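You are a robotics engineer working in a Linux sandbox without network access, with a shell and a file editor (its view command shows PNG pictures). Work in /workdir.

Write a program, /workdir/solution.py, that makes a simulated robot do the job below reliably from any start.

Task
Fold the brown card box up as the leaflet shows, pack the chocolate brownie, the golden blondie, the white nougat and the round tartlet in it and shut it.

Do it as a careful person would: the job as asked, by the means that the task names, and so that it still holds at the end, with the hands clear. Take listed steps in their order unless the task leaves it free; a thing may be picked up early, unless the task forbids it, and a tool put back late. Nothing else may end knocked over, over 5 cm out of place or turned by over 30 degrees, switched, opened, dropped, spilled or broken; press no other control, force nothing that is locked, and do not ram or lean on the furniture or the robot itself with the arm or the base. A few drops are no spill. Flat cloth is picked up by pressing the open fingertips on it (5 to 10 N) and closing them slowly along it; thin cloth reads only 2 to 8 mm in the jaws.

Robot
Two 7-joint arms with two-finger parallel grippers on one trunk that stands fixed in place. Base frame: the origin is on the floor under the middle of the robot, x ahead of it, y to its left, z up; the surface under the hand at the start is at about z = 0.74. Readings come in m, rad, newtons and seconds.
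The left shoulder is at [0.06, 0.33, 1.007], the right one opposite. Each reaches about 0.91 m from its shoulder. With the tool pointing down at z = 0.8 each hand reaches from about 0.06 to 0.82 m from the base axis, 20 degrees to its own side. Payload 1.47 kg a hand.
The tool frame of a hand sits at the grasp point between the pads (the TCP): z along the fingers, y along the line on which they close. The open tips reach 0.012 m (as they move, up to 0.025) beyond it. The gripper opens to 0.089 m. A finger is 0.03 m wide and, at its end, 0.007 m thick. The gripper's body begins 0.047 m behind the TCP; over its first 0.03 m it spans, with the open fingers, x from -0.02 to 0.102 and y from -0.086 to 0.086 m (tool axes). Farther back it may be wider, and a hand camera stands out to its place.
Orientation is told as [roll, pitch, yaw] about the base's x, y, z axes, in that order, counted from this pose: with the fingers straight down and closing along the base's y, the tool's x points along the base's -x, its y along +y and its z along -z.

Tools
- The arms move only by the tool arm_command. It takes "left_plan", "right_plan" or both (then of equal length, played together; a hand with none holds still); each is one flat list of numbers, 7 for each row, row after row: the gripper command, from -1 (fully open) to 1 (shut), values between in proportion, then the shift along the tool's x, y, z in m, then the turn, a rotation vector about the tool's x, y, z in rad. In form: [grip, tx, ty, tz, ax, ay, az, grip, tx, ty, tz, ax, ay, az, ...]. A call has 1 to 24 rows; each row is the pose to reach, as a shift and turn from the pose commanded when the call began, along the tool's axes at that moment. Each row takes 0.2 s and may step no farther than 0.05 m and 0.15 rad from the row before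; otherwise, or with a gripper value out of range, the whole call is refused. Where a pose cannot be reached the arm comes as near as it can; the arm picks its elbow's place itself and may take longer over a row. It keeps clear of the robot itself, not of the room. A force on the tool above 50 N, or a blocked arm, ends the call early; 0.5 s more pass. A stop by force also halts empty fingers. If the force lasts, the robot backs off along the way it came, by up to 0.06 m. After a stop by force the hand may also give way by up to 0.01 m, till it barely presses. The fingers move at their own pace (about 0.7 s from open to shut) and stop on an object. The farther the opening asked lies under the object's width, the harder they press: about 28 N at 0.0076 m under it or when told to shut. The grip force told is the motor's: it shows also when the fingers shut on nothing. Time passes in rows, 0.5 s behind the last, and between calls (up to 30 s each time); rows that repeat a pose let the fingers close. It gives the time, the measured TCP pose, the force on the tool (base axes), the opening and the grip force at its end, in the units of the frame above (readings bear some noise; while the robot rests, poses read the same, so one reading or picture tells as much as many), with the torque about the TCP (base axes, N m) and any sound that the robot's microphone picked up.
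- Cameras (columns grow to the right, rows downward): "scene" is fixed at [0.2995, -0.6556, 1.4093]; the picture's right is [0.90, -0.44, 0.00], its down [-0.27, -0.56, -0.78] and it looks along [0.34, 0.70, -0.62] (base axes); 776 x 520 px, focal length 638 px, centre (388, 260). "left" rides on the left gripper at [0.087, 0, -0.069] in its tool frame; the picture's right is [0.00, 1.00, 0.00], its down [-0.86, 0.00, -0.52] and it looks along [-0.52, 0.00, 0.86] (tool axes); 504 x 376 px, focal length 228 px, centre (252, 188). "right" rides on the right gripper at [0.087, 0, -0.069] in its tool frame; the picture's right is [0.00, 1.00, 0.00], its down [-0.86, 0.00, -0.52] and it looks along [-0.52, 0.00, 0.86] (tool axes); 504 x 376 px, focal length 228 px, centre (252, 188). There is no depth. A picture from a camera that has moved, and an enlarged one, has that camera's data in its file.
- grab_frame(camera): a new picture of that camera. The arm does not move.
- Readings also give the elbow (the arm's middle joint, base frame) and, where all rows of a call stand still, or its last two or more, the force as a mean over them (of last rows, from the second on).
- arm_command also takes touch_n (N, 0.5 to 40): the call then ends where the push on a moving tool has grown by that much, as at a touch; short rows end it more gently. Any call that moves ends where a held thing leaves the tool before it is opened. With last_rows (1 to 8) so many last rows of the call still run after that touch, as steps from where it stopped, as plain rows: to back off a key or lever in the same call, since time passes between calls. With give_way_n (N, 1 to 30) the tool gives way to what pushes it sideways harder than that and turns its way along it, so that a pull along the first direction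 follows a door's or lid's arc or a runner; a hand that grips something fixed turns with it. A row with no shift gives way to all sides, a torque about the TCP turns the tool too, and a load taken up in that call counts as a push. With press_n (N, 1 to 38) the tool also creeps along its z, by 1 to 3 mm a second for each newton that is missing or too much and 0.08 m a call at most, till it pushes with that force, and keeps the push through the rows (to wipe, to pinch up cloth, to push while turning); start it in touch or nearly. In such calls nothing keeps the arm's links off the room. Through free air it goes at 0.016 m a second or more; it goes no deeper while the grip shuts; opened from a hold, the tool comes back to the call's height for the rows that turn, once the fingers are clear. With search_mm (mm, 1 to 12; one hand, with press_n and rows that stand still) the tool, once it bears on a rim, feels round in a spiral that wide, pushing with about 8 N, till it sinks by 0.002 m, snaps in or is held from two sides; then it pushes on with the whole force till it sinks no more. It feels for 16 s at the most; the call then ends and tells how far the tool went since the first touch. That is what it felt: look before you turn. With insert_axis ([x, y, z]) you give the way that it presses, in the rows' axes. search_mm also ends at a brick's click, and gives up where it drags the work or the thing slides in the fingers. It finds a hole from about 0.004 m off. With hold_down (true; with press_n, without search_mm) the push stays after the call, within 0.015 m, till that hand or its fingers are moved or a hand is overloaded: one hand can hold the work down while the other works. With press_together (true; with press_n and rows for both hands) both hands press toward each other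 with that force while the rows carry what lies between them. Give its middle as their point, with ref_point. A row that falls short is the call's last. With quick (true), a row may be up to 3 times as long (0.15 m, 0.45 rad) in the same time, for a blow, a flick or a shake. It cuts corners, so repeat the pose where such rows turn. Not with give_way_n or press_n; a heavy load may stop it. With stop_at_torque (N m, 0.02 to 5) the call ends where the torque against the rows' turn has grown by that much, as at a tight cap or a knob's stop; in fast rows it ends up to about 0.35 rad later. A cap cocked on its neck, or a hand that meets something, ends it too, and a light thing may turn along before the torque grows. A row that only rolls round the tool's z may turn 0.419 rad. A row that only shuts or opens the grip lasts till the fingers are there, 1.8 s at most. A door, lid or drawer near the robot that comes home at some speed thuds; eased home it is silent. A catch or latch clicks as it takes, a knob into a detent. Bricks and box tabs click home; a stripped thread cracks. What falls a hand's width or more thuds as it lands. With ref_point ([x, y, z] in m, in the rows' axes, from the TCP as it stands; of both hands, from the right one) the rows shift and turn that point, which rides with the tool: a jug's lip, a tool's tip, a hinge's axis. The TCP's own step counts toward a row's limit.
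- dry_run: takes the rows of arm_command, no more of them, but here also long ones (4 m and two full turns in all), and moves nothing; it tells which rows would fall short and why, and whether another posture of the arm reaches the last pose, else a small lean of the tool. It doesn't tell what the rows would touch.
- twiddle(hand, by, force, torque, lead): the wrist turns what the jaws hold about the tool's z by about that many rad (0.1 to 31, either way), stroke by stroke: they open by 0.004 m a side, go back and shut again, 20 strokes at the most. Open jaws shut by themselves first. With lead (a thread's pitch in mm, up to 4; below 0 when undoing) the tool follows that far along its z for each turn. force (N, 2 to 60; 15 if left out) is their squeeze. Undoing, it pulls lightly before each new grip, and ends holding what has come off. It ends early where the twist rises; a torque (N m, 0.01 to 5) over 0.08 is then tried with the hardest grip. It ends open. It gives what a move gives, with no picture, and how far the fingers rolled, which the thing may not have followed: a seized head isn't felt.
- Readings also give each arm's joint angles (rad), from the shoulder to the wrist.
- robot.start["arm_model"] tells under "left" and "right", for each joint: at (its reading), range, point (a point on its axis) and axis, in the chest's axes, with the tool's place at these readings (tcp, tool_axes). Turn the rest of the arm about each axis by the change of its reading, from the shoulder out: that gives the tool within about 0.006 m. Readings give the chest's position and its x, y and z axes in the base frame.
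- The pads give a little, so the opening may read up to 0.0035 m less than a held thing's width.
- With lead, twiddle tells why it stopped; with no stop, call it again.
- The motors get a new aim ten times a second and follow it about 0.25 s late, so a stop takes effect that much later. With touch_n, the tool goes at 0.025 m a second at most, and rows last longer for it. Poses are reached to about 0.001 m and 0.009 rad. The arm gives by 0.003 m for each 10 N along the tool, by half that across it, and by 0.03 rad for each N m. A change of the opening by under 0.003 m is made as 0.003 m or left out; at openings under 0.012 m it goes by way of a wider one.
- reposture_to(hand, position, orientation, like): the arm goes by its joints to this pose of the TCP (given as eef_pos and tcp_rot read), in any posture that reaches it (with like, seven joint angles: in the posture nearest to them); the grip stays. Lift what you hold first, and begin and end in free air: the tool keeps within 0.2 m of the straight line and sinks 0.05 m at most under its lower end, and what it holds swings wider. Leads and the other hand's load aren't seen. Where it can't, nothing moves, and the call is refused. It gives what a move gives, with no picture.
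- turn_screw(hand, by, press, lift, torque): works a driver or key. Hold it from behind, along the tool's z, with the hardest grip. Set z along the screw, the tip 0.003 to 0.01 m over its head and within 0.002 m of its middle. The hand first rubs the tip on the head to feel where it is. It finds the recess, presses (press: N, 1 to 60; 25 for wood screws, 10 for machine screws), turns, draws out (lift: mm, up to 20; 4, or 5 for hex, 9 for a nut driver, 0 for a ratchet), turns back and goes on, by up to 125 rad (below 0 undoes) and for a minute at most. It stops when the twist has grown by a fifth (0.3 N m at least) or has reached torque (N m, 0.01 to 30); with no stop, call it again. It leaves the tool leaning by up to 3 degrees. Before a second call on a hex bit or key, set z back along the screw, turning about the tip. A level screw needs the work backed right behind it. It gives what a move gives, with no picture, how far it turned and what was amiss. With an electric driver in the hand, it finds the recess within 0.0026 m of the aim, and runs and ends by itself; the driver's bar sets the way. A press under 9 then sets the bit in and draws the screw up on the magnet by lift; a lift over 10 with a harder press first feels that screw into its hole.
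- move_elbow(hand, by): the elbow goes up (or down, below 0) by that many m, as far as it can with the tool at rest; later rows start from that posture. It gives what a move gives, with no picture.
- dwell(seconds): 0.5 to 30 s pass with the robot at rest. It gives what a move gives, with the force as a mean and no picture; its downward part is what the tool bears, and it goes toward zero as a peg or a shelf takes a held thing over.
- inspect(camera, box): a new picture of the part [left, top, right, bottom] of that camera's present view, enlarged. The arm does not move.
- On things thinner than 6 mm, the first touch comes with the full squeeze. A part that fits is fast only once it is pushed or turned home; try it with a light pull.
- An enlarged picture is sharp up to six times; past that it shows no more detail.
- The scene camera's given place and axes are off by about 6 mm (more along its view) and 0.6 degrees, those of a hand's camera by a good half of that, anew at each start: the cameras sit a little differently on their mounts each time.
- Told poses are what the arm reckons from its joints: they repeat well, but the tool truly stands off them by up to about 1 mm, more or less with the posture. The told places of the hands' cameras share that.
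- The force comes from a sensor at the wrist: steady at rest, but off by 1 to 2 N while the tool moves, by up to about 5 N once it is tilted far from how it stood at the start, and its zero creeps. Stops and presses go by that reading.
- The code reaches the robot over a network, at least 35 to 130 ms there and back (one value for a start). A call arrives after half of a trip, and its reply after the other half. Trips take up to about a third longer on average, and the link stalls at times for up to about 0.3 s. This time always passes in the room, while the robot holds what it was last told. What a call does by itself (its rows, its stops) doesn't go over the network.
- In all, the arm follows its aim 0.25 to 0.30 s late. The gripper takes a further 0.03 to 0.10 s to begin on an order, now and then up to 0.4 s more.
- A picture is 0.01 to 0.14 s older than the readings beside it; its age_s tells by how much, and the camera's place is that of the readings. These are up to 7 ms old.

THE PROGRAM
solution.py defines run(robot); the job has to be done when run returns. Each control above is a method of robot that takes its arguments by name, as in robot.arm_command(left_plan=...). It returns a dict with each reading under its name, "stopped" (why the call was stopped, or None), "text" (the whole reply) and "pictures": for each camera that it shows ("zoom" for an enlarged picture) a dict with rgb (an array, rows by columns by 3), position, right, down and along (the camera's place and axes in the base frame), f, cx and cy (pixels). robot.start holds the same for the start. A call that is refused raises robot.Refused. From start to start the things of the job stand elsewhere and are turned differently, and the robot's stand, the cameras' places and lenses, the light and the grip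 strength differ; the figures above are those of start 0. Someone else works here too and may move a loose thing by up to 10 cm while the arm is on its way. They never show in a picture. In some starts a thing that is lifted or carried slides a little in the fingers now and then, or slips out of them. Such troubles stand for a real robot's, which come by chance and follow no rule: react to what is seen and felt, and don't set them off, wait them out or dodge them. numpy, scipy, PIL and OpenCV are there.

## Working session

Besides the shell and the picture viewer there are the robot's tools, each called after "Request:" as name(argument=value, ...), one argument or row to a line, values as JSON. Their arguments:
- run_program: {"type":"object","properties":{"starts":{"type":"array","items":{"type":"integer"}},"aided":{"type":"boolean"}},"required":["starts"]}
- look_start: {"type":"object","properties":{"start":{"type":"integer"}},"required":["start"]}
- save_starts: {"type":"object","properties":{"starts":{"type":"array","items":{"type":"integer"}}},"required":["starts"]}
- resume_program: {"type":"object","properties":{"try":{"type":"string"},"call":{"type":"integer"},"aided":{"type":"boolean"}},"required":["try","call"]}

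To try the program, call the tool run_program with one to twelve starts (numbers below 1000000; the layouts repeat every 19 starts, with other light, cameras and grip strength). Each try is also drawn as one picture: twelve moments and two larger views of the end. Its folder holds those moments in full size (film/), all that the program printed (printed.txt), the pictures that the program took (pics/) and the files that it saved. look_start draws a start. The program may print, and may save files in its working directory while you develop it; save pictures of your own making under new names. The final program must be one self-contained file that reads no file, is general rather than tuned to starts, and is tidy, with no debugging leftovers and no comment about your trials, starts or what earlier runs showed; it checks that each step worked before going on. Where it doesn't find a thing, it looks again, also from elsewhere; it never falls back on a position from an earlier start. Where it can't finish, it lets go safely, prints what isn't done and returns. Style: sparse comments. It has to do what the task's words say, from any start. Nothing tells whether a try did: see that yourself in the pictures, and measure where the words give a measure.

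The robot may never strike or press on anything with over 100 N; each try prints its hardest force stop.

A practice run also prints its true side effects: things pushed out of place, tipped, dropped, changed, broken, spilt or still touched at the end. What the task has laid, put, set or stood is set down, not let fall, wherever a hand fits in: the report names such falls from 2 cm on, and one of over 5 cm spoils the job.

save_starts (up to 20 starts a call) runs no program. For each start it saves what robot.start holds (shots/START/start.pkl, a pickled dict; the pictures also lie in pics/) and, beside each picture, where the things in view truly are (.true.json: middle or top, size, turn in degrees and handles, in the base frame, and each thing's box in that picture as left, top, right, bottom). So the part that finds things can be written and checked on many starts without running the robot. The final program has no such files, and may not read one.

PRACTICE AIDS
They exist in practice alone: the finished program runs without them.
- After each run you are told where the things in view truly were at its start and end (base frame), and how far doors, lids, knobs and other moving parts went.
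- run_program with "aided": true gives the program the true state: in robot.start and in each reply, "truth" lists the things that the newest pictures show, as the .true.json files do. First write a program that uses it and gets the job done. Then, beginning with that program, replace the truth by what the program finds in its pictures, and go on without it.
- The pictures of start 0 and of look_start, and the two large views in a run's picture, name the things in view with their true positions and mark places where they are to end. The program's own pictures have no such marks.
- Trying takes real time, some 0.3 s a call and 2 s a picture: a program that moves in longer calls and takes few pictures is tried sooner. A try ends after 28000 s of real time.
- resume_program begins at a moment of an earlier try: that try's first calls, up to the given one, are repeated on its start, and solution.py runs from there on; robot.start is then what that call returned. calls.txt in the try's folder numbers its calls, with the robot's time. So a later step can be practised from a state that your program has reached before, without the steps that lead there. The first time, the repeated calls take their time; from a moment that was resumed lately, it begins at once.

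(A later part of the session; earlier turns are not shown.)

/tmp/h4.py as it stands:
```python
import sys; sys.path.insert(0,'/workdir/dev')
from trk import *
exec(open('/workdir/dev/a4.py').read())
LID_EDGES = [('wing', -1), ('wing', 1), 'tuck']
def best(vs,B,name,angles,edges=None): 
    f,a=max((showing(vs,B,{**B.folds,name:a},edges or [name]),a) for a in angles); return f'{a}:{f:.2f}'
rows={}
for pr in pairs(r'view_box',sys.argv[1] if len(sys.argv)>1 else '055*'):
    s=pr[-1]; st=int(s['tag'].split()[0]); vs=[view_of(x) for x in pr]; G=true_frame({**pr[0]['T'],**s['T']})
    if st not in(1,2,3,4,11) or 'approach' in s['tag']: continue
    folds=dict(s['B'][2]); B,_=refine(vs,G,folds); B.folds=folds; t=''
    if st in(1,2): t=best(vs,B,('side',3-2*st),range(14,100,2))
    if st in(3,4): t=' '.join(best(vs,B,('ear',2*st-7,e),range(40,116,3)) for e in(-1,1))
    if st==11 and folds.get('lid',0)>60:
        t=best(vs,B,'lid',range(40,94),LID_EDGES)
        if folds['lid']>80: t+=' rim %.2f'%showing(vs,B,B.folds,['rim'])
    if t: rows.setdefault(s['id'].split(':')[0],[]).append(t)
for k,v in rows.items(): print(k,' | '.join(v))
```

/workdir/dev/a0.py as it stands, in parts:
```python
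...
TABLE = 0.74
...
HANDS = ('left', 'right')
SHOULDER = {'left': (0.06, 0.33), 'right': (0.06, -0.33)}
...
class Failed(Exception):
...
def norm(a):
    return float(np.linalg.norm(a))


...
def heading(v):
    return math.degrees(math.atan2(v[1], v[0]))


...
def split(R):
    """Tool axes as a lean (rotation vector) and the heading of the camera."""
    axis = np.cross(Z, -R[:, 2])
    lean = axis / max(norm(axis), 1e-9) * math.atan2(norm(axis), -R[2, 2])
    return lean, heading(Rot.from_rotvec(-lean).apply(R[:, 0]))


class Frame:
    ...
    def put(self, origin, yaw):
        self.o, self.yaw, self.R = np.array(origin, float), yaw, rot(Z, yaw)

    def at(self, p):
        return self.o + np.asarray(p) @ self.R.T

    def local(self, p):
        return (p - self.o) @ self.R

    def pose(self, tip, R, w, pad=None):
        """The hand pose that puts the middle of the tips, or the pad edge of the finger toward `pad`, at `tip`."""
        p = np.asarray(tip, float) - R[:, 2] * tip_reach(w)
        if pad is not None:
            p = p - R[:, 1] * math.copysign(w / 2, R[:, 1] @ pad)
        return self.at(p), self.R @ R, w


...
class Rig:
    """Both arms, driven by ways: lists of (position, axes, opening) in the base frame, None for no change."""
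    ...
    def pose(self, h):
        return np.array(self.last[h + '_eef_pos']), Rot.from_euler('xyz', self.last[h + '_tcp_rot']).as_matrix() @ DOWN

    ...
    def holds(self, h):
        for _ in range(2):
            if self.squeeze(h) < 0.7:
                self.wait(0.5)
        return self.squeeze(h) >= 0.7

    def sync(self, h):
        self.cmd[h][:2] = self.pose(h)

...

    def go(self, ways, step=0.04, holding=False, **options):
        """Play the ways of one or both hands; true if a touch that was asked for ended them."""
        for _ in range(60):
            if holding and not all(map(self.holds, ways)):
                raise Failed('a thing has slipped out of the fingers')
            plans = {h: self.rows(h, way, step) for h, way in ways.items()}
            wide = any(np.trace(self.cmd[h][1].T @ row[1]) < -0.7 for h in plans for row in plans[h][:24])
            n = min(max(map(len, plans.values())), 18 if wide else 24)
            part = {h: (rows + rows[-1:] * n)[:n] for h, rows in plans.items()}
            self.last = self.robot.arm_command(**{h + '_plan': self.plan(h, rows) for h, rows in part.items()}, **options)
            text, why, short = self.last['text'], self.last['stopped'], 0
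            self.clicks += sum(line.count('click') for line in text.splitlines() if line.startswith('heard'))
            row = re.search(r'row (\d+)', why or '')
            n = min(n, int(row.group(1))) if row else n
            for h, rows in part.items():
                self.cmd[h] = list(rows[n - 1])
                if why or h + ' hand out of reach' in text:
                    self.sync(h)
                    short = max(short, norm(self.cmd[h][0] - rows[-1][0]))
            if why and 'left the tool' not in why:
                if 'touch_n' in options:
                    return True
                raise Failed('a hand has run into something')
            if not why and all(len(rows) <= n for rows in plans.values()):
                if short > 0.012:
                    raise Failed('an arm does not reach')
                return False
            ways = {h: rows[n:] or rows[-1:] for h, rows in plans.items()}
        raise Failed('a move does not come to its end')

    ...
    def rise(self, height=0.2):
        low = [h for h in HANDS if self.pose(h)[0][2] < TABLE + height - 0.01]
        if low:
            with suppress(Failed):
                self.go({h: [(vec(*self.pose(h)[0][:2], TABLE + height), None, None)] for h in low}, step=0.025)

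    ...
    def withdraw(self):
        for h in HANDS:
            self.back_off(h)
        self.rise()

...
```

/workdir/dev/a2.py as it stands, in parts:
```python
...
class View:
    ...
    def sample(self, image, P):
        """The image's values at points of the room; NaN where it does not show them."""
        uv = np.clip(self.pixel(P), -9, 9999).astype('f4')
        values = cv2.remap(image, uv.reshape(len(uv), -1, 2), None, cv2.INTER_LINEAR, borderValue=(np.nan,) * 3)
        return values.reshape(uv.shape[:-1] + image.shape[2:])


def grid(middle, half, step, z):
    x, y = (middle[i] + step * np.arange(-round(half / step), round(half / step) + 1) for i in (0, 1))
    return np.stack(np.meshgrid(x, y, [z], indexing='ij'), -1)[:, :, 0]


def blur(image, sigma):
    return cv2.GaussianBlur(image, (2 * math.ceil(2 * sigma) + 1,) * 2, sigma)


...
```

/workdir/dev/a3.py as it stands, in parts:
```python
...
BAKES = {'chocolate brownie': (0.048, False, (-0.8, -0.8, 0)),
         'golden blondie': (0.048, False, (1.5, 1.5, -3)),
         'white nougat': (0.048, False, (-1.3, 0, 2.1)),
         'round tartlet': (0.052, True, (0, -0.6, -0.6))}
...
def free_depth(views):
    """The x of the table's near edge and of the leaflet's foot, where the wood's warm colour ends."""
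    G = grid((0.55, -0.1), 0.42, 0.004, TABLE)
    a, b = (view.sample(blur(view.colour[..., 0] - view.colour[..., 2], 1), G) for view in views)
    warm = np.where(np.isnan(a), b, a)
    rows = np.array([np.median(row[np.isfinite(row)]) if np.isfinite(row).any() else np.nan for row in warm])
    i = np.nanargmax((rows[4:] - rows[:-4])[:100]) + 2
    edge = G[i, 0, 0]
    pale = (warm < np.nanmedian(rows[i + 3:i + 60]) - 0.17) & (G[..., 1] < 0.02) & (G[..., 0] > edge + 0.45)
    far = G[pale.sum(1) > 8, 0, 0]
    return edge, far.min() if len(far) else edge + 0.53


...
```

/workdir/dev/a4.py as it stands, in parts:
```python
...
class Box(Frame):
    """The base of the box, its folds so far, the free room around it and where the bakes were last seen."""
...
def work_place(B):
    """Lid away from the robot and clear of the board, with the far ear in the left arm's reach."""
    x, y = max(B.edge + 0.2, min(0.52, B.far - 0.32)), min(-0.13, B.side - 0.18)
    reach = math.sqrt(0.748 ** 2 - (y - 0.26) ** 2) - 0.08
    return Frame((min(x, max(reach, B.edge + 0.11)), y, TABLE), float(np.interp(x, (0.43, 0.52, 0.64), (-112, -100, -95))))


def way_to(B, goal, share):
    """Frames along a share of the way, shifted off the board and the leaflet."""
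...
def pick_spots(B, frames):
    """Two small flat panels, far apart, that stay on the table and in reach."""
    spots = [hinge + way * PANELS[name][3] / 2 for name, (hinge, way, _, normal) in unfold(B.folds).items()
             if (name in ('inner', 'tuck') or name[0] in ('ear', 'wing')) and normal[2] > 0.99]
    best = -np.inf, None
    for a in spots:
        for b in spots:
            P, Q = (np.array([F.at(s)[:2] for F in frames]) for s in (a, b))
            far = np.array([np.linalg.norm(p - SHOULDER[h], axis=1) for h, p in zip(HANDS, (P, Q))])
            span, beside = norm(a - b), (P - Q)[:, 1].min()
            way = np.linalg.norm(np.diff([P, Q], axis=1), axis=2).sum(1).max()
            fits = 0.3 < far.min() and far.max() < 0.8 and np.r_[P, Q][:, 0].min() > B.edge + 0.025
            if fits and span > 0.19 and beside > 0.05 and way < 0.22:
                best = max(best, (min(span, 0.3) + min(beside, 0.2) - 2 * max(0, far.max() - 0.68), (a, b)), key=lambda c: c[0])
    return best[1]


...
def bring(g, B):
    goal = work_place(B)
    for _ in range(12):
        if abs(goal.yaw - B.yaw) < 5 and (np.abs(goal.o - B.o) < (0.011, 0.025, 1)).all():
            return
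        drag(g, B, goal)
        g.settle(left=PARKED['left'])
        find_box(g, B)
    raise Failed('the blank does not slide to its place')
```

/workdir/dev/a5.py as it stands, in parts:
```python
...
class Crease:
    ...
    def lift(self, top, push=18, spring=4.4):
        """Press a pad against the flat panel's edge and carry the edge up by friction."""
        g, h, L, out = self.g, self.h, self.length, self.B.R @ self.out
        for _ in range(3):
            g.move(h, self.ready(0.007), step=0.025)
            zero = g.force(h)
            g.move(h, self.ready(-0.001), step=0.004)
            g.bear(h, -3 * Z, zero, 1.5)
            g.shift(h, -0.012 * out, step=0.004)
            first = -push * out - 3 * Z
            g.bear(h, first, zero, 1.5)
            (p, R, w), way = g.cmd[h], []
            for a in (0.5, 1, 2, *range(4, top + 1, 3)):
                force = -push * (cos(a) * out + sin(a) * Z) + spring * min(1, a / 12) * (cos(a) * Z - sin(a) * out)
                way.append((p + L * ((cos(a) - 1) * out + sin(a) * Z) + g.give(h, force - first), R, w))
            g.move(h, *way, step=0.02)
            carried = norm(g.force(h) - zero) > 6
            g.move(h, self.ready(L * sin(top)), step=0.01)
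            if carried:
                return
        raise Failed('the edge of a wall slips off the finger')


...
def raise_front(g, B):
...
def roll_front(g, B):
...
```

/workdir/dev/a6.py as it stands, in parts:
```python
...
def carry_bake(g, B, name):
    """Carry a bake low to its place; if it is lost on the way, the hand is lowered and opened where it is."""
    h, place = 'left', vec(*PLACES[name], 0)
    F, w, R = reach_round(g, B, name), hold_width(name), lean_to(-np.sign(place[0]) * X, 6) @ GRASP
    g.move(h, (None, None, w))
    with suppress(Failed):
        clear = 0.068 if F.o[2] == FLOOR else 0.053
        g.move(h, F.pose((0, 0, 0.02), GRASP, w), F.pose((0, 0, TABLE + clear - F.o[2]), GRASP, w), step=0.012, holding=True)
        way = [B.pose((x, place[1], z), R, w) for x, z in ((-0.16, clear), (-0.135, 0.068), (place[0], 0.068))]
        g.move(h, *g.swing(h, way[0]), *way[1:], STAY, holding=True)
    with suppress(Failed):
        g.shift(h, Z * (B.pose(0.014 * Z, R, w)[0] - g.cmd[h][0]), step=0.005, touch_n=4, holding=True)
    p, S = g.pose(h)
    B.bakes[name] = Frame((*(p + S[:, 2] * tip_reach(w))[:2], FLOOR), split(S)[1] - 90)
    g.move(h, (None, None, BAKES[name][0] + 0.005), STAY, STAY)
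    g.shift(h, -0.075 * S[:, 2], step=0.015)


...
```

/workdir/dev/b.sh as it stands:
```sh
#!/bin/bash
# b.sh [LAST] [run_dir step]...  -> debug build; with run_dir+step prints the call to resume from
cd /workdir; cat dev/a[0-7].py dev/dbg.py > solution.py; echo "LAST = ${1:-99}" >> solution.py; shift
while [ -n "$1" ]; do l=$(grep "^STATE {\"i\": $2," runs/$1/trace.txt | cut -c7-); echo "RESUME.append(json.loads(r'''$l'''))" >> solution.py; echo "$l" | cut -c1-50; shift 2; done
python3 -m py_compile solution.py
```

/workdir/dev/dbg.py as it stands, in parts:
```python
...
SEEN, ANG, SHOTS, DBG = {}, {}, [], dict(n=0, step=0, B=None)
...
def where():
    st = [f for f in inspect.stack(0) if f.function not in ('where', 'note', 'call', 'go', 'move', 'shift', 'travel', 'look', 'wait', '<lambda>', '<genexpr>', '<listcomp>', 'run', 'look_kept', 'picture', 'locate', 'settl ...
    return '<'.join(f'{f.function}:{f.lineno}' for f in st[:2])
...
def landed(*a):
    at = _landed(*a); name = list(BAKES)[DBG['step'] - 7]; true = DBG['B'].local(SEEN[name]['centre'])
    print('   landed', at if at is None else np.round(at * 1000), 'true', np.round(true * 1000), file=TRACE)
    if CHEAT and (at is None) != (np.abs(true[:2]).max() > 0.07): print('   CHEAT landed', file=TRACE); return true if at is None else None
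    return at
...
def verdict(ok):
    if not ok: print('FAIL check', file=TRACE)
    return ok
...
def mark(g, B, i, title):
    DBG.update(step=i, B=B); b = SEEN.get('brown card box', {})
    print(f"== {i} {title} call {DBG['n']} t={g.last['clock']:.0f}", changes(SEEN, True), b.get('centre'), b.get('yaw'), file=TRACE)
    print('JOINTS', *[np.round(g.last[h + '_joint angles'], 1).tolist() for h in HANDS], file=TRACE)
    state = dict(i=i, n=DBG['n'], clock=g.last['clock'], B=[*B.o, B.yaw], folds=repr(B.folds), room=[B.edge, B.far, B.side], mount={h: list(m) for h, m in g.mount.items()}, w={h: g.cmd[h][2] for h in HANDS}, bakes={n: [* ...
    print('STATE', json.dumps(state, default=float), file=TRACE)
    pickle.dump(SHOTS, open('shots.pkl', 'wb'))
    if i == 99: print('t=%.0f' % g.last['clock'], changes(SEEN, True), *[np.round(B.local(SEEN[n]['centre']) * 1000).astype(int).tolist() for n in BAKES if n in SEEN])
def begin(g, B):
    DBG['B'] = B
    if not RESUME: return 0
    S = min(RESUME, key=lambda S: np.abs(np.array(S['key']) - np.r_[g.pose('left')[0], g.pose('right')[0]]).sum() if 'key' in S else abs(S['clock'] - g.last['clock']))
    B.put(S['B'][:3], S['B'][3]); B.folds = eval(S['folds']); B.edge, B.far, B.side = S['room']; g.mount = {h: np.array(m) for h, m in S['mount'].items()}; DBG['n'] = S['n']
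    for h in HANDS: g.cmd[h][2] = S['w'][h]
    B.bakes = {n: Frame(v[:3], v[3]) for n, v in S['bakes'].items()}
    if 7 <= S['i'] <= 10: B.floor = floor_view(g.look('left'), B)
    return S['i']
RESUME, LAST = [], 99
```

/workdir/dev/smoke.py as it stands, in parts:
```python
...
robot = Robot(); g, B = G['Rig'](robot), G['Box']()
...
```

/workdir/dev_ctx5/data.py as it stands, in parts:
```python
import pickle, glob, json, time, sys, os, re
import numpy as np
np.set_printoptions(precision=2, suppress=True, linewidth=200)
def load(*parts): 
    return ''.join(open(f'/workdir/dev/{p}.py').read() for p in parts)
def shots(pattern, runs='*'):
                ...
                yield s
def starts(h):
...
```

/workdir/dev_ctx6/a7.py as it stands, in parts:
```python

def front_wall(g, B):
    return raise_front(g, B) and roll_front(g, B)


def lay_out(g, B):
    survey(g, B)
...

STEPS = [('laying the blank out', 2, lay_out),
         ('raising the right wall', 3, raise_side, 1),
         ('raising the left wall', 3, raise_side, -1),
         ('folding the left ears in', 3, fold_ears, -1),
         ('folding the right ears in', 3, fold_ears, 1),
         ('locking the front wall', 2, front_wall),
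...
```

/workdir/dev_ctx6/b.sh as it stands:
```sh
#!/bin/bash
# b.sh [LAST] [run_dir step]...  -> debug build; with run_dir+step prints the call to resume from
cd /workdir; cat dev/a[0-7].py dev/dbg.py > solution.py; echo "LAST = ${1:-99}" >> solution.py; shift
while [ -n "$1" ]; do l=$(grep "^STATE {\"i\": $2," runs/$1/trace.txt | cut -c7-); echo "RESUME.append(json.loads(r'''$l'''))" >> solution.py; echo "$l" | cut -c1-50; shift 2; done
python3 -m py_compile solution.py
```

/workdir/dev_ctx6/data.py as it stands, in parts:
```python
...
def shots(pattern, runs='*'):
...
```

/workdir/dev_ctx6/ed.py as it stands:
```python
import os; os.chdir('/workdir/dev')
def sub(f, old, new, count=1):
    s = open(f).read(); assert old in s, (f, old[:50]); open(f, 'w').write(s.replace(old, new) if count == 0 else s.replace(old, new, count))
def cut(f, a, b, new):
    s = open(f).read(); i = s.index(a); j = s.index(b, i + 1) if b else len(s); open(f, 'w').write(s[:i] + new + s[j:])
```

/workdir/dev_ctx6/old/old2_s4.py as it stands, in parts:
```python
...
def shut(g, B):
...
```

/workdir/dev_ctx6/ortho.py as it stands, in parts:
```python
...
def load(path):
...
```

View /workdir/view/o.png

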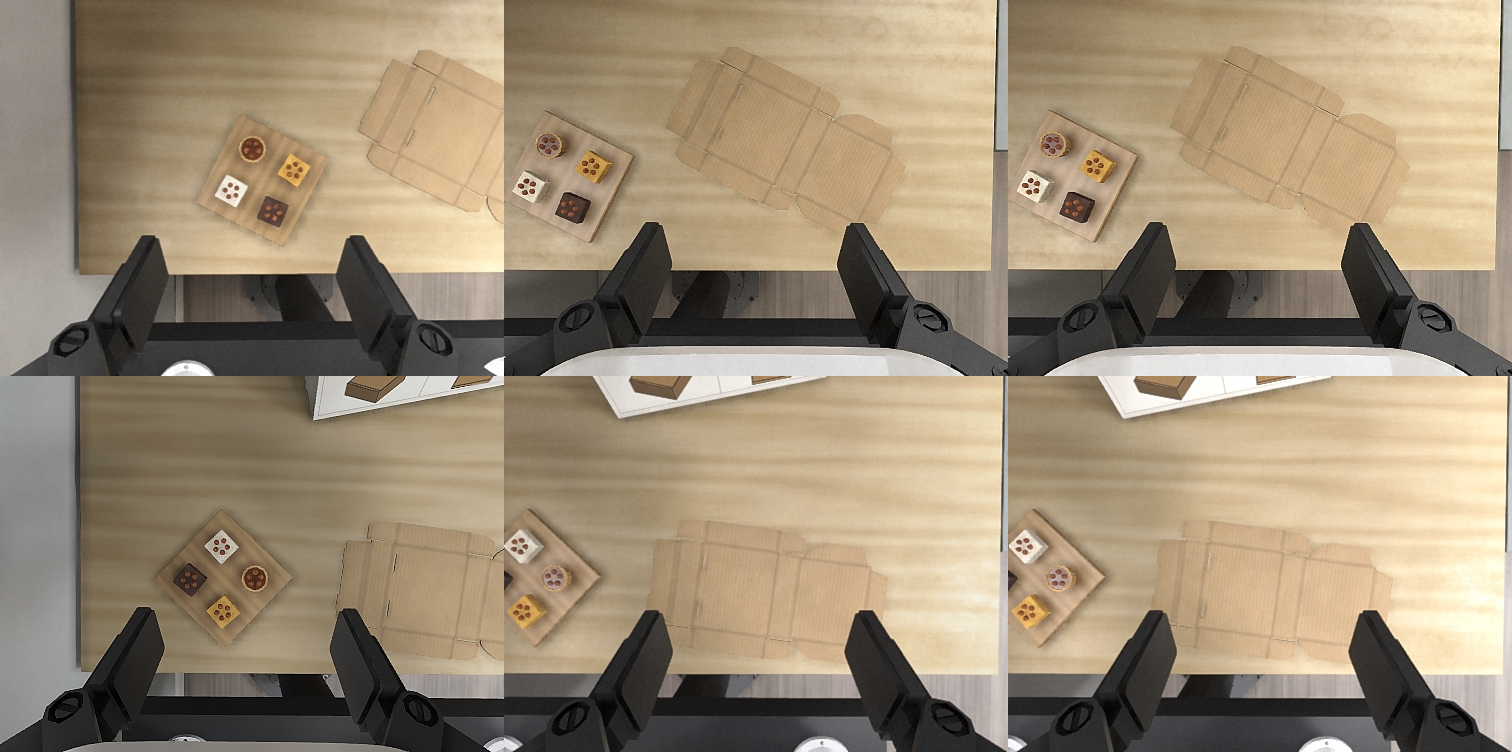

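```bash
cd /workdir && cat > /tmp/h6.py <<'E'
import sys; sys.path.insert(0,'/workdir/dev')
from trk import *
import matplotlib; matplotlib.use('Agg'); import matplotlib.pyplot as plt
D=[]
for d in sorted(glob.glob('/workdir/runs/0[56][05]*/shots.pkl')):
    S=pickle.load(open(d,'rb'))[:2]
    if 'survey' in S[0]['tag']: D.append((d.split('/')[-2],S))
pickle.dump(D,open('/tmp/surveys.pkl','wb'))
E
python3 -c "import matplotlib" 2>&1 | tail -1; sed -i '/matplotlib/d' /tmp/h6.py; python3 /tmp/h6.py; cat > /tmp/h7.py <<'E'
import sys; sys.path.insert(0,'/workdir/dev')
from trk import *
import warnings; warnings.simplefilter('ignore')
for name,S in pickle.load(open('/tmp/surveys.pkl','rb')):
    views=[View(s['pic'],s['mount'],s['w']) for s in S]
    G = grid((0.55, -0.1), 0.42, 0.004, TABLE)
    a, b = (view.sample(blur(view.colour[..., 0] - view.colour[..., 2], 1), G) for view in views)
    warm = np.where(np.isnan(a), b, a)
    rows=np.nanmedian(warm,1); st=(rows[4:]-rows[:-4])[:100]; st=np.nan_to_num(st)
    pk=[i for i in range(100) if st[i]==st[max(0,i-4):i+5].max() and st[i]>0.035]
    print(name[:12].ljust(12),'table %.2f'%np.nanmedian(rows[90:130]),' '.join('%.3f:%.2f'%(G[i+2,0,0],st[i]) for i in pk))
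E
python3 /tmp/h7.py
```

```text
ModuleNotFoundError: No module named 'matplotlib'
050_start0   table 0.44 0.210:0.08 0.346:0.18 0.482:0.04 0.526:0.04
050_start12  table 0.49 0.198:0.07 0.346:0.23 0.494:0.05 0.526:0.05
050_start4   table 0.42 0.202:0.15 0.294:0.20 0.438:0.07
050_start8   table 0.48 0.206:0.11 0.302:0.24
055_start10  table 0.37 0.170:0.04 0.202:0.14 0.374:0.05 0.450:0.16 0.514:0.04
055_start11  table 0.45 0.166:0.04 0.194:0.10 0.246:0.19 0.314:0.04
055_start13  table 0.52 0.198:0.15 0.246:0.22
055_start14  table 0.36 0.162:0.04 0.194:0.09 0.294:0.22 0.402:0.04 0.438:0.06
055_start15  table 0.48 0.206:0.13 0.290:0.19 0.434:0.06 0.470:0.04
055_start17  table 0.39 0.202:0.13 0.398:0.16 0.474:0.05 0.530:0.04
055_start18  table 0.49 0.150:0.04 0.194:0.12 0.294:0.24
055_start2   table 0.38 0.202:0.13 0.362:0.05 0.402:0.17 0.534:0.05
055_start3   table 0.41 0.202:0.15 0.298:0.15
055_start5   table 0.48 0.194:0.10 0.398:0.17
055_start6   table 0.53 0.202:0.07 0.398:0.23
055_start7   table 0.54 0.162:0.05 0.194:0.06 0.294:0.24
060_start14  table 0.36 0.162:0.04 0.194:0.08 0.294:0.22 0.402:0.04 0.438:0.06
060_start19  table 0.45 0.194:0.11 0.350:0.22 0.494:0.07 0.530:0.06
060_start20  table 0.39 0.202:0.19 0.298:0.16 0.430:0.07
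060_start21  table 0.40 0.202:0.14 0.398:0.17 0.486:0.06 0.534:0.04
060_start23  table 0.44 0.198:0.06 0.298:0.23 0.386:0.04 0.426:0.05
060_start25  table 0.37 0.202:0.09 0.398:0.20
060_start27  table 0.42 0.198:0.10 0.298:0.18 0.386:0.04
060_start28  table 0.31 0.162:0.05 0.198:0.09 0.246:0.20 0.306:0.05
060_start31  table 0.50 0.202:0.07 0.350:0.27 0.494:0.06
060_start34  table 0.46 0.202:0.12 0.298:0.22 0.434:0.04
060_start35  table 0.52 0.202:0.14 0.246:0.18 0.290:0.08 0.314:0.05 0.362:0.04 0.394:0.06
060_start37  table 0.34 0.158:0.06 0.294:0.21
```

```bash
cd /workdir && sed -n '20,27p' runs/060_start28/calls.txt | cut -c1-420; grep -c . runs/060_start28/calls.txt; python3 - <<'E'
import sys; sys.path.insert(0,'/workdir/dev')
from trk import *
exec(open('/workdir/dev/a4.py').read())
B=Box(); B.put((0.422,-0.155,TABLE),172-360); B.edge,B.far,B.side=0.246,0.778,0.113
goal=work_place(B); print(goal.o,goal.yaw)
for share in (1,.8,.65,.5,.4,.3):
    fr=way_to(B,goal,share); sp=pick_spots(B,fr)
    if sp: break
print(share,sp)
for F in fr[1:]:
    print(round(F.yaw),[ (F.at(s)[:2].round(3), round(norm(F.at(s)[:2]-SHOULDER[h]),2), round(heading(F.at(s)[:2]-SHOULDER[h]))) for h,s in zip(HANDS,sp)])
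E
```

```text
20 30.0 s arm_command
21 31.2 s arm_command
22 32.5 s arm_command
23 33.7 s arm_command
24 35.0 s arm_command
25 36.2 s arm_command
26 38.5 s arm_command
27 40.9 s arm_command
451
[ 0.46 -0.13  0.74] -108.26666666666667
0.8 (array([ 0.  , -0.15,  0.  ]), array([-0.11,  0.1 ,  0.  ]))
-188 [(array([ 0.44, -0.01]), 0.51, -41), (array([ 0.52, -0.27]), 0.46, 8)]
-180 [(array([0.42, 0.  ]), 0.49, -42), (array([ 0.53, -0.25]), 0.48, 10)]
-172 [(array([0.41, 0.01]), 0.47, -43), (array([ 0.55, -0.23]), 0.5, 12)]
-164 [(array([0.39, 0.01]), 0.46, -45), (array([ 0.56, -0.2 ]), 0.52, 14)]
-156 [(array([0.37, 0.01]), 0.45, -46), (array([ 0.57, -0.18]), 0.53, 16)]
-148 [(array([ 0.35, -0.  ]), 0.44, -49), (array([ 0.58, -0.16]), 0.55, 18)]
-140 [(array([ 0.34, -0.01]), 0.44, -51), (array([ 0.58, -0.14]), 0.56, 20)]
-132 [(array([ 0.33, -0.03]), 0.45, -53), (array([ 0.59, -0.12]), 0.57, 22)]
-124 [(array([ 0.32, -0.04]), 0.45, -55), (array([ 0.59, -0.1 ]), 0.58, 24)]
```

```bash
cd /workdir && cat > solution.py <<'E'
def run(robot):
    r = robot.start
    print(r['text'][:1500])
    print(r['left_joint angles'], r['right_joint angles'], r['right_elbow'], r['left_elbow'])
E
```

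```text
(no output)
```

Request:
resume_program(
  try="060_start28",
  call=25,
)

```text
start 28: the program ran to its end; ended at 36 s after 0 calls; force stops 1, the hardest at 50 N; side effects: bake box inner is still touched; picture: runs/061_start28/film.png
truly, at the start (base frame, m): brown card box middle [0.422, -0.155, 0.741], turned 172.0 degrees; chocolate brownie middle [0.443, 0.319, 0.76], turned -129.0 degrees; brown card box inside top [0.421, -0.157, 0.743], turned 172.0 degrees; golden blondie middle [0.381, 0.253, 0.76], turned -139.0 degrees; white nougat middle [0.508, 0.257, 0.76], turned -136.0 degrees; round tartlet middle [0.447, 0.191, 0.76], turned -133.0 degrees; brown card box front wall middle [0.435, -0.057, 0.741], turned to -0.0 degrees (shut 90.0, open 0.0); brown card box wall top middle [0.438, -0.031, 0.741], turned to -0.0 degrees (shut 90.0, open 0.0); brown card box inner wall middle [0.442, -0.006, 0.741], turned to 0.0 degrees (shut 90.0, open 0.0); brown card box left front ear middle [0.543, -0.069, 0.741], turned to -0.0 degrees (shut 90.0, open 0.0); brown card box left side middle [0.53, -0.17, 0.741], turned to 0.0 degrees (shut 90.0, open 0.0); brown card box right front ear middle [0.327, -0.04, 0.741], turned to -0.0 degrees (shut 90.0, open 0.0); brown card box right side middle [0.313, -0.141, 0.741], turned to 0.0 degrees (shut 90.0, open 0.0); brown card box back wall middle [0.408, -0.254, 0.741], turned to -0.0 degrees (shut 90.0, open 0.0); square board middle [0.445, 0.255, 0.745], turned -133.0 degrees; brown card box left back ear middle [0.516, -0.268, 0.741], turned to 0.0 degrees (shut 90.0, open 0.0)
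truly, at the end (base frame, m): brown card box middle [0.424, -0.139, 0.742], turned -154.0 degrees; chocolate brownie middle [0.443, 0.319, 0.76], turned -129.0 degrees; brown card box inside top [0.424, -0.14, 0.743], turned -154.0 degrees; golden blondie middle [0.381, 0.253, 0.76], turned -139.0 degrees; white nougat middle [0.508, 0.257, 0.76], turned -136.0 degrees; round tartlet middle [0.447, 0.191, 0.76], turned -133.0 degrees; brown card box inner wall middle [0.357, -0.004, 0.741], turned to 0.0 degrees (shut 90.0, open 0.0); brown card box wall top middle [0.368, -0.027, 0.742], turned to -0.0 degrees (shut 90.0, open 0.0); brown card box front wall middle [0.379, -0.05, 0.742], turned to -0.0 degrees (shut 90.0, open 0.0); brown card box left back ear middle [0.565, -0.179, 0.742], turned to 0.0 degrees (shut 90.0, open 0.0); brown card box left side middle [0.521, -0.09, 0.742], turned to -0.0 degrees (shut 90.0, open 0.0); brown card box right front ear middle [0.281, -0.096, 0.742], turned to 0.0 degrees (shut 90.0, open 0.0); brown card box left front ear middle [0.476, 0.001, 0.742], turned to 0.0 degrees (shut 90.0, open 0.0); brown card box left lid wing middle [0.6, -0.27, 0.742], turned to 0.0 degrees (shut 90.0, open 0.0); brown card box back wall middle [0.468, -0.228, 0.741], turned to 0.0 degrees (shut 90.0, open 0.0); brown card box right side middle [0.326, -0.187, 0.742], turned to 0.0 degrees (shut 90.0, open 0.0)
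truly, parts that move: brown card box front wall turns from 90 (shut) to 0 (open) degrees: -0 at the start, -0 to -0 on the way, -0 at the end; brown card box wall top turns from 90 (shut) to 0 (open) degrees: -0 at the start, -0.1 to -0 on the way, -0 at the end; brown card box inner wall turns from 90 (shut) to 0 (open) degrees: 0 at the start, 0 to 0.1 on the way, 0 at the end; brown card box left front ear turns from 90 (shut) to 0 (open) degrees: -0 at the start, -0 to -0 on the way, 0 at the end; brown card box left side turns from 90 (shut) to 0 (open) degrees: 0 at the start, 0 to 0 on the way, -0 at the end; brown card box right front ear turns from 90 (shut) to 0 (open) degrees: -0 at the start, -0 to -0 on the way, 0 at the end; brown card box right side turns from 90 (shut) to 0 (open) degrees: 0 at the start, 0 to 0 on the way, 0 at the end; brown card box back wall turns from 90 (shut) to 0 (open) degrees: -0 at the start, -0 to -0 on the way, 0 at the end
clock: 36.2
left_eef_pos: [0.3496, -0.0191, 0.7691]
left_tcp_rot: [-0.003, 0.182, 2.265]
left_ft_force: [0.1, -0.1, -0.1]
left_moment: [0.01, 0.01, -0.01]
left_grip_width: 0.0
left_grip_force: 19.0
left_joint angles: [0.73, 0.25, 0.133, 2.468, -0.133, 0.246, 0.103]
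left_elbow: [0.1471, 0.2431, 1.2781]
right_eef_pos: [0.5896, -0.1405, 0.7663]
right_tcp_rot: [0.004, 0.168, -2.798]
right_ft_force: [-0.9, 0.2, 2.4]
right_moment: [0.09, 0.13, 0.0]
right_grip_width: 0.0
right_grip_force: 19.8
right_joint angles: [0.497, 0.52, -0.152, 2.028, 0.161, 0.438, -0.112]
right_elbow: [0.2311, -0.2459, 1.2349]
left joints allow a turn about the tool's z of: [3.84, -3.84]
right joints allow a turn about the tool's z of: [3.665, -3.665]
chest position: [0.0, -0.0001, 1.0069]
chest axes: [[1.0, 0.0, 0.0001], [0.0, 1.0, 0.0001], [-0.0001, -0.0001, 1.0]]
stops so far: 1, the hardest at 50 N
stopped in row 2 (right hand): the force on the tool passed its limit at 50 N (the readings are from after the stop); the commanded pose is now the measured one
[0.73, 0.25, 0.133, 2.468, -0.133, 0.246, 0.103] [0.497, 0.52, -0.152, 2.028, 0.161, 0.438, -0.112] [0.2311, -0.2459, 1.2349] [0.1471, 0.2431, 1.2781]
```

```bash
cd /workdir && python3 - <<'E'
import sys; sys.path.insert(0,'/workdir/dev')
from ed import *
cut('a3.py',"    G = grid((0.55, -0.1), 0.42, 0.004, TABLE)","    edge = G[i, 0, 0]",'''    G = grid((0.6, -0.1), 0.384, 0.004, TABLE)
    a, b = (view.sample(blur(view.colour[..., 0] - view.colour[..., 2], 1), G) for view in views)
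    warm = np.where(np.isnan(a), b, a)
    rows = np.array([np.median(row[np.isfinite(row)]) if np.isfinite(row).any() else np.nan for row in warm])
    i = np.nanargmax((rows[4:] - rows[:-4])[:80]) + 2
''')
E
cat > /tmp/h8.py <<'E'
import sys; sys.path.insert(0,'/workdir/dev')
from trk import *
import warnings; warnings.simplefilter('ignore')
print(*[f"{name[9:]}:{'%.3f/%.2f'%free_depth([View(s['pic'],s['mount'],s['w']) for s in S])}" for name,S in pickle.load(open('/tmp/surveys.pkl','rb'))])
E
python3 /tmp/h8.py; grep -h '   bottom' runs/060*/trace.txt | awk '{print $2, ($4>3?"far":"near")}' | sort | uniq -c; grep -h 'locate' runs/060*/trace.txt | grep -v WRONG | sed -E 's/.*<([a-z_]+):[0-9]+ off ([0-9.]+) err \[ *([-0-9.]+) +([-0-9.]+) *\] ([-0-9.]+) f([0-9.]+)/\1 \2 \3 \4 \5 \6/' | python3 -c "
import sys,collections,numpy as np
D=collections.defaultdict(list)
for l in sys.stdin:
    k,*v=l.split(); D[k].append(list(map(float,v)))
for k,v in D.items(): v=np.array(v); print(k,len(v),'maxerr',np.abs(v[:,1:4]).max(0),'fit min/med',v[:,4].min(),np.median(v[:,4]))
"; timeout 500 python3 /tmp/h4.py '060*'
```

```text
0:0.344/0.87 12:0.348/0.88 4:0.300/0.83 8:0.304/0.83 10:0.448/0.98 11:0.244/0.76 13:0.248/0.77 14:0.296/0.82 15:0.292/0.82 17:0.400/0.93 18:0.292/0.84 2:0.400/0.93 3:0.296/0.84 5:0.400/0.93 6:0.400/0.93 7:0.292/0.82 14:0.292/0.82 19:0.352/0.88 20:0.296/0.83 21:0.396/0.93 23:0.300/0.83 25:0.396/0.93 27:0.292/0.82 28:0.248/0.78 31:0.352/0.81 34:0.296/0.84 35:0.244/0.70 37:0.292/0.82
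      1 True far
     44 True near
raise_side 24 maxerr [1.1 2.3 0.6] fit min/med 0.74 0.86
fold_ears 24 maxerr [1.5 2.3 0.5] fit min/med 0.65 0.825
bend_flaps 22 maxerr [1.  1.9 0.6] fit min/med 0.68 0.81
pack_bake 45 maxerr [1.3 1.7 0.6] fit min/med 0.67 0.81
wings_in 22 maxerr [1.1 1.9 0.6] fit min/med 0.55 0.735
approach 5 maxerr [0.5 1.4 0.5] fit min/med 0.57 0.85
tuck_in 11 maxerr [1.1 1.4 0.5] fit min/med 0.72 0.85
raise_front 4 maxerr [1.4 2.1 0.3] fit min/med 0.78 0.84
060/14 80:0.50 | 82:0.81 | 80:0.57 | 80:0.94 | 85:0.31 94:0.81 | 88:0.77 94:0.92 | 85:0.33 94:0.74 | 85:0.95 94:0.95 | 68:0.55 | 68:0.54 | 89:0.88 rim 0.52 | 89:0.91 rim 0.64
060/19 82:0.72 | 82:0.92 | 78:0.94 | 78:0.97 | 85:0.74 94:0.94 | 88:0.95 94:0.97 | 85:0.67 94:0.84 | 85:0.89 94:0.98 | 68:0.77 | 69:0.76 | 89:0.87 rim 0.62 | 89:0.91 rim 0.69
060/20 86:0.77 | 86:0.97 | 80:0.95 | 80:0.97 | 88:0.87 94:0.97 | 88:0.91 94:0.97 | 85:0.47 97:0.87 | 85:0.47 94:1.00
060/21 80:0.72 | 80:0.97 | 82:0.72 | 82:0.91 | 85:0.55 94:0.95 | 85:0.88 94:0.96 | 85:0.41 94:0.90 | 85:0.86 94:0.94 | 68:0.61 | 68:0.58 | 89:0.91 rim 0.79 | 89:0.92 rim 0.84
060/23 82:0.88 | 82:0.96 | 80:0.90 | 80:0.92 | 85:0.81 94:0.98 | 85:0.93 94:0.99 | 85:0.93 91:0.90 | 85:0.97 91:0.91 | 68:0.69 | 68:0.60 | 89:0.94 rim 0.54 | 89:0.91 rim 0.65
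060/25 82:0.70 | 82:0.87 | 80:0.95 | 80:0.97 | 88:0.80 94:0.89 | 88:0.99 91:0.84 | 85:0.84 94:0.82 | 88:0.93 94:0.91 | 68:0.66 | 68:0.62 | 89:0.85 rim 0.85 | 89:0.88 rim 0.92
060/27 82:0.99 | 82:0.98 | 80:0.88 | 80:0.91 | 85:0.95 97:0.96 | 88:0.91 94:0.97 | 85:0.95 94:0.87 | 88:0.96 94:0.97 | 68:0.69 | 68:0.63 | 89:0.88 rim 0.54 | 89:0.84 rim 0.59
060/28 82:0.94 | 82:0.96 | 80:0.93 | 80:0.94 | 85:0.81 94:0.97 | 88:0.96 94:0.95 | 88:0.40 91:0.85 | 88:0.94 94:0.96 | 68:0.62 | 68:0.63 | 89:0.87 rim 0.59 | 89:0.83 rim 0.59
060/31 80:0.80 | 82:0.97 | 80:0.95 | 80:0.92 | 85:0.89 94:0.94 | 85:0.93 94:0.97 | 85:0.80 97:0.90 | 85:0.92 97:0.92 | 68:0.71 | 69:0.63 | 89:0.89 rim 0.48 | 89:0.88 rim 0.57
060/34 82:0.87 | 82:0.95 | 80:0.86 | 80:0.98 | 85:0.77 94:0.98 | 85:0.91 94:0.97 | 85:0.85 94:0.98 | 85:0.97 94:0.97 | 68:0.72 | 68:0.49 | 89:0.86 rim 0.59 | 89:0.81 rim 0.63
060/35 82:0.81 | 84:0.93 | 80:0.88 | 80:0.97 | 88:0.74 94:0.94 | 88:0.94 94:0.96 | 85:0.75 97:0.96 | 85:0.94 97:0.97 | 69:0.65 | 69:0.65 | 89:0.82 rim 0.56 | 89:0.86 rim 0.66
060/37 82:0.67 | 82:0.88 | 80:0.91 | 80:0.95 | 85:0.73 97:0.88 | 85:0.90 94:0.97 | 85:0.54 97:0.71 | 85:0.86 94:0.95 | 68:0.64 | 69:0.69 | 89:0.80 rim 0.47 | 89:0.85 rim 0.48
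```

```bash
cd /workdir && for d in runs/060_start*; do awk '/^== 7/{exit} /brownie\[|tartlet\[/' $d/trace.txt | sed -E 's/\|[lr]\[.*//' | cut -c1-150 | head -3 | sed "s/^/${d##*_} /"; done; echo; for d in runs/060_start*; do echo -n "${d##*_}:$(grep -c 'drag:770' $d/trace.txt) "; done; echo; grep -h 'hover_over\|reach_round' runs/060*/trace.txt | grep 'brownie\[\|blondie\[\|nougat\[\|tartlet\[' | cut -c1-200 | head
```

```text
start20 46 drag:789<bring:800 box[0.523,-0.132,0.742]-150/0 brownie[0.429,0.158,0.76]-23/0 blondie[0.509,0.118,0.76]-33/0 tartlet[0.55,0.198,0.76]-27/0 
start20 47 drag:789<bring:800 box[0.52,-0.119,0.742]-147/0 brownie[0.429,0.161,0.76]-22/0 blondie[0.509,0.122,0.76]-32/0 tartlet[0.55,0.202,0.76]-26/0 nougat[

start14:1 start19:1 start20:5 start21:1 start23:2 start25:3 start27:3 start28:3 start31:1 start34:2 start35:2 start37:2 
328 reach_round:1167<carry_bake:1182 nougat[0.596,0.087,0.76]-20/0
```

```bash
cd /workdir && python3 - <<'E'
import sys; sys.path.insert(0,'/workdir/dev')
from ed import *
cut('a0.py',"            if why and 'left the tool' not in why:","        raise Failed('a move does not",'''            # A stop also ends the push of a hand that was holding the work down.
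            relaxed = {h: [tuple(self.cmd[h])] for h in HANDS
                       if why and h not in ways and norm(self.cmd[h][0] - self.pose(h)[0]) > 0.003}
            for h in relaxed:
                self.sync(h)
            if why and 'left the tool' not in why:
                if 'touch_n' in options:
                    return True
                raise Failed('a hand has run into something')
            if not why and all(len(rows) <= n for rows in plans.values()):
                if short > 0.012:
                    raise Failed('an arm does not reach')
                return False
            ways = {**relaxed, **{h: rows[n:] or rows[-1:] for h, rows in plans.items()}}
''')
sub('a0.py',"if holding and not all(map(self.holds, ways)):","if holding and not self.holds(holding):")
sub('a0.py',"def go(self, ways, step=0.04, holding=False, **options):","def go(self, ways, step=0.04, holding=None, **options):")
sub('a6.py',"holding=True","holding=h",0)
sub('a5.py',"""            if carried:
                return
        raise Failed('the edge of a wall slips off the finger')
""","""            if carried:
                break
""")
sub('a4.py',"way < 0.22","way < 0.16")
sub('a4.py',"""    for _ in range(12):
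        if abs(goal.yaw""","""    for _ in range(16):
        if abs(goal.yaw""")
E
sed -n '/^def drag/,$p' dev/a4.py | head -12; grep -n 'def holding\|holding(' dev/a5.py
```

```text
def drag(g, B, goal):
    for share in (1, 0.8, 0.65, 0.5, 0.4, 0.3, 0.2, 0.12):
        frames = way_to(B, goal, share)
        spots = pick_spots(B, frames)
        if spots:
            break
    else:
        raise Failed('the blank is out of reach')
    at = lambda F, z: {h: fingertip(h, F.at(s) + Z * z) for h, s in zip(HANDS, spots)}
    g.travel(**at(B, 0.1))
    g.go({h: [pose] for h, pose in at(B, 0.012).items()}, step=0.025)
    zero = {h: g.force(h) for h in HANDS}
26:def holding(side):
68:    h, other, (spot, R) = HAND_OF[side], HAND_OF[-side], holding(side)
106:    h, other, (spot, R) = HAND_OF[side], HAND_OF[-side], holding(side)
```

```bash
cd /workdir && python3 - <<'E'
import sys; sys.path.insert(0,'/workdir/dev')
from ed import *
cut('a7.py',"STEPS = [",None,'''STEPS = [('laying the blank out', 3, lay_out),
         ('raising the right wall', 3, raise_side, 1),
         ('raising the left wall', 3, raise_side, -1),
         ('folding the left ears in', 3, fold_ears, -1),
         ('folding the right ears in', 3, fold_ears, 1),
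         ('raising the front wall', 3, raise_front),
         ('locking the front wall', 1, roll_front),
         ('bending the lid up', 3, bend_flaps),
         *[(f'packing the {name}', 5, pack_bake, name) for name in BAKES],
         ('shutting the lid', 3, shut_lid),
         ('taking the hands away', 1, finish)]


def attempt(g, B, tries, step, *args):
    """Gives None once a step has worked, else why it has not; after a miss the hands let go and rise."""
    for _ in range(tries):
        try:
            if step(g, B, *args):
                return None
            why = 'the check afterwards fails'
        except (Failed, g.robot.Refused) as error:
            why = str(error)
        g.withdraw()
    return why


def run(robot):
    g, B = Rig(robot), Box()
    for i, (title, *step) in enumerate(STEPS):
        why = attempt(g, B, *step)
        if why:
            print(f'Gave up {title}: {why}. Not done:', ', '.join(later[0] for later in STEPS[i:-1]) or 'nothing else')
            return
    print('The box is folded, packed and shut.')
''')
sub('a7.py',"""def front_wall(g, B):
    return raise_front(g, B) and roll_front(g, B)


""","")
sub('dbg.py',"list(BAKES)[DBG['step'] - 7]","list(BAKES)[DBG['step'] - 8]",0)
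sub('dbg.py',"if 7 <= S['i'] <= 10:","if 8 <= S['i'] <= 11:")
sub('dbg.py',"RESUME, LAST = [], 99",'''def run(robot):
    g, B = Rig(robot), Box(); global RNG
    RNG = np.random.default_rng(int(np.array(robot.start['pictures']['left']['rgb']).sum()))
    def logged(step):
        def f(*a):
            try: return verdict(step(*a))
            except Exception as e: print('FAIL', e, file=TRACE); raise
        return f
    for i, (title, tries, step, *args) in list(enumerate(STEPS))[begin(g, B):]:
        mark(g, B, i, title)
        if i > LAST: break
        why = attempt(g, B, tries, logged(step), *args)
        if why: print('Gave up', title, why); break
    mark(g, B, 99, 'end')
_go, DROPPED, DROP = Rig.go, set(), 0
def go(g, ways, step=0.04, holding=None, **o):
    if holding and step == 0.04 and DBG['step'] not in DROPPED and (DROPPED.add(DBG['step']) or RNG.random() < DROP):
        rows = g.rows(holding, ways[holding], 0.02); k = int(RNG.integers(0, len(rows) - 1))
        _go(g, {holding: rows[:k + 1]}); _go(g, {holding: [(None, None, 0.062)]})
        print('   !! DROP at', np.round(DBG['B'].local(g.pose(holding)[0]) * 1000), file=TRACE)
    return _go(g, ways, step, holding, **o)
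Rig.go = go
RESUME, LAST = [], 99''')
E
dev/b.sh 99 && python3 dev/smoke.py; echo "DROP = 0.5" >> solution.py
```

```text
0 True; 1 False; 2 False; 3 False; 4 False; 5 True; 6 True; 7 True; 8 Traceback (most recent call last):
  File "/workdir/dev/smoke.py", line 38, in <module>
    print(i, step(g, B, *args), end='; ')
             ~~~~^^^^^^^^^^^^^
  File "solution.py", line 1206, in pack_bake
  File "solution.py", line 1192, in carry_bake
  File "solution.py", line 200, in move
    for h in goals:
           ^^^^^^^^
  File "solution.py", line 1472, in go
NameError: name 'RNG' is not defined. Did you mean: 'ANG'?

9 Traceback (most recent call last):
  File "/workdir/dev/smoke.py", line 38, in <module>
    print(i, step(g, B, *args), end='; ')
             ~~~~^^^^^^^^^^^^^
  File "solution.py", line 1206, in pack_bake
  File "solution.py", line 1192, in carry_bake
  File "solution.py", line 200, in move
    for h in goals:
           ^^^^^^^^
  File "solution.py", line 1472, in go
NameError: name 'RNG' is not defined. Did you mean: 'ANG'?

10 Traceback (most recent call last):
  File "/workdir/dev/smoke.py", line 38, in <module>
    print(i, step(g, B, *args), end='; ')
             ~~~~^^^^^^^^^^^^^
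  File "solution.py", line 1206, in pack_bake
  File "solution.py", line 1192, in carry_bake
  File "solution.py", line 200, in move
    for h in goals:
           ^^^^^^^^
  File "solution.py", line 1472, in go
NameError: name 'RNG' is not defined. Did you mean: 'ANG'?

11 Traceback (most recent call last):
  File "/workdir/dev/smoke.py", line 38, in <module>
    print(i, step(g, B, *args), end='; ')
             ~~~~^^^^^^^^^^^^^
  File "solution.py", line 1206, in pack_bake
  File "solution.py", line 1192, in carry_bake
  File "solution.py", line 200, in move
    for h in goals:
           ^^^^^^^^
  File "solution.py", line 1472, in go
NameError: name 'RNG' is not defined. Did you mean: 'ANG'?

12 False; 13 True; t=0 bw=89 fw=90 iw=104 lbe=94 lfe=90 llw=87 ls=89 lid=85 lf=93 rbe=95 rfe=90 rlw=87 rs=89 wt=74 [34, 90, 13] [-33, 76, 13] [50, 34, 13] [-15, 11, 13]
```

```bash
cd /workdir && sed -i 's/^_go, DROPPED, DROP = Rig.go, set(), 0/_go, DROPPED, DROP, RNG = Rig.go, set(), 0, np.random.default_rng(0)/' dev/dbg.py && dev/b.sh 99 && echo "DROP = 0.5" >> solution.py && python3 dev/smoke.py
```

```text
0 True; 1 False; 2 False; 3 False; 4 False; 5 True; 6 True; 7 True; 8 False; 9 False; 10 False; 11 False; 12 False; 13 True; t=0 bw=89 fw=90 iw=104 lbe=94 lfe=90 llw=87 ls=89 lid=85 lf=93 rbe=95 rfe=90 rlw=87 rs=89 wt=74 [34, 90, 13] [-33, 76, 13] [50, 34, 13] [-15, 11, 13]
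```

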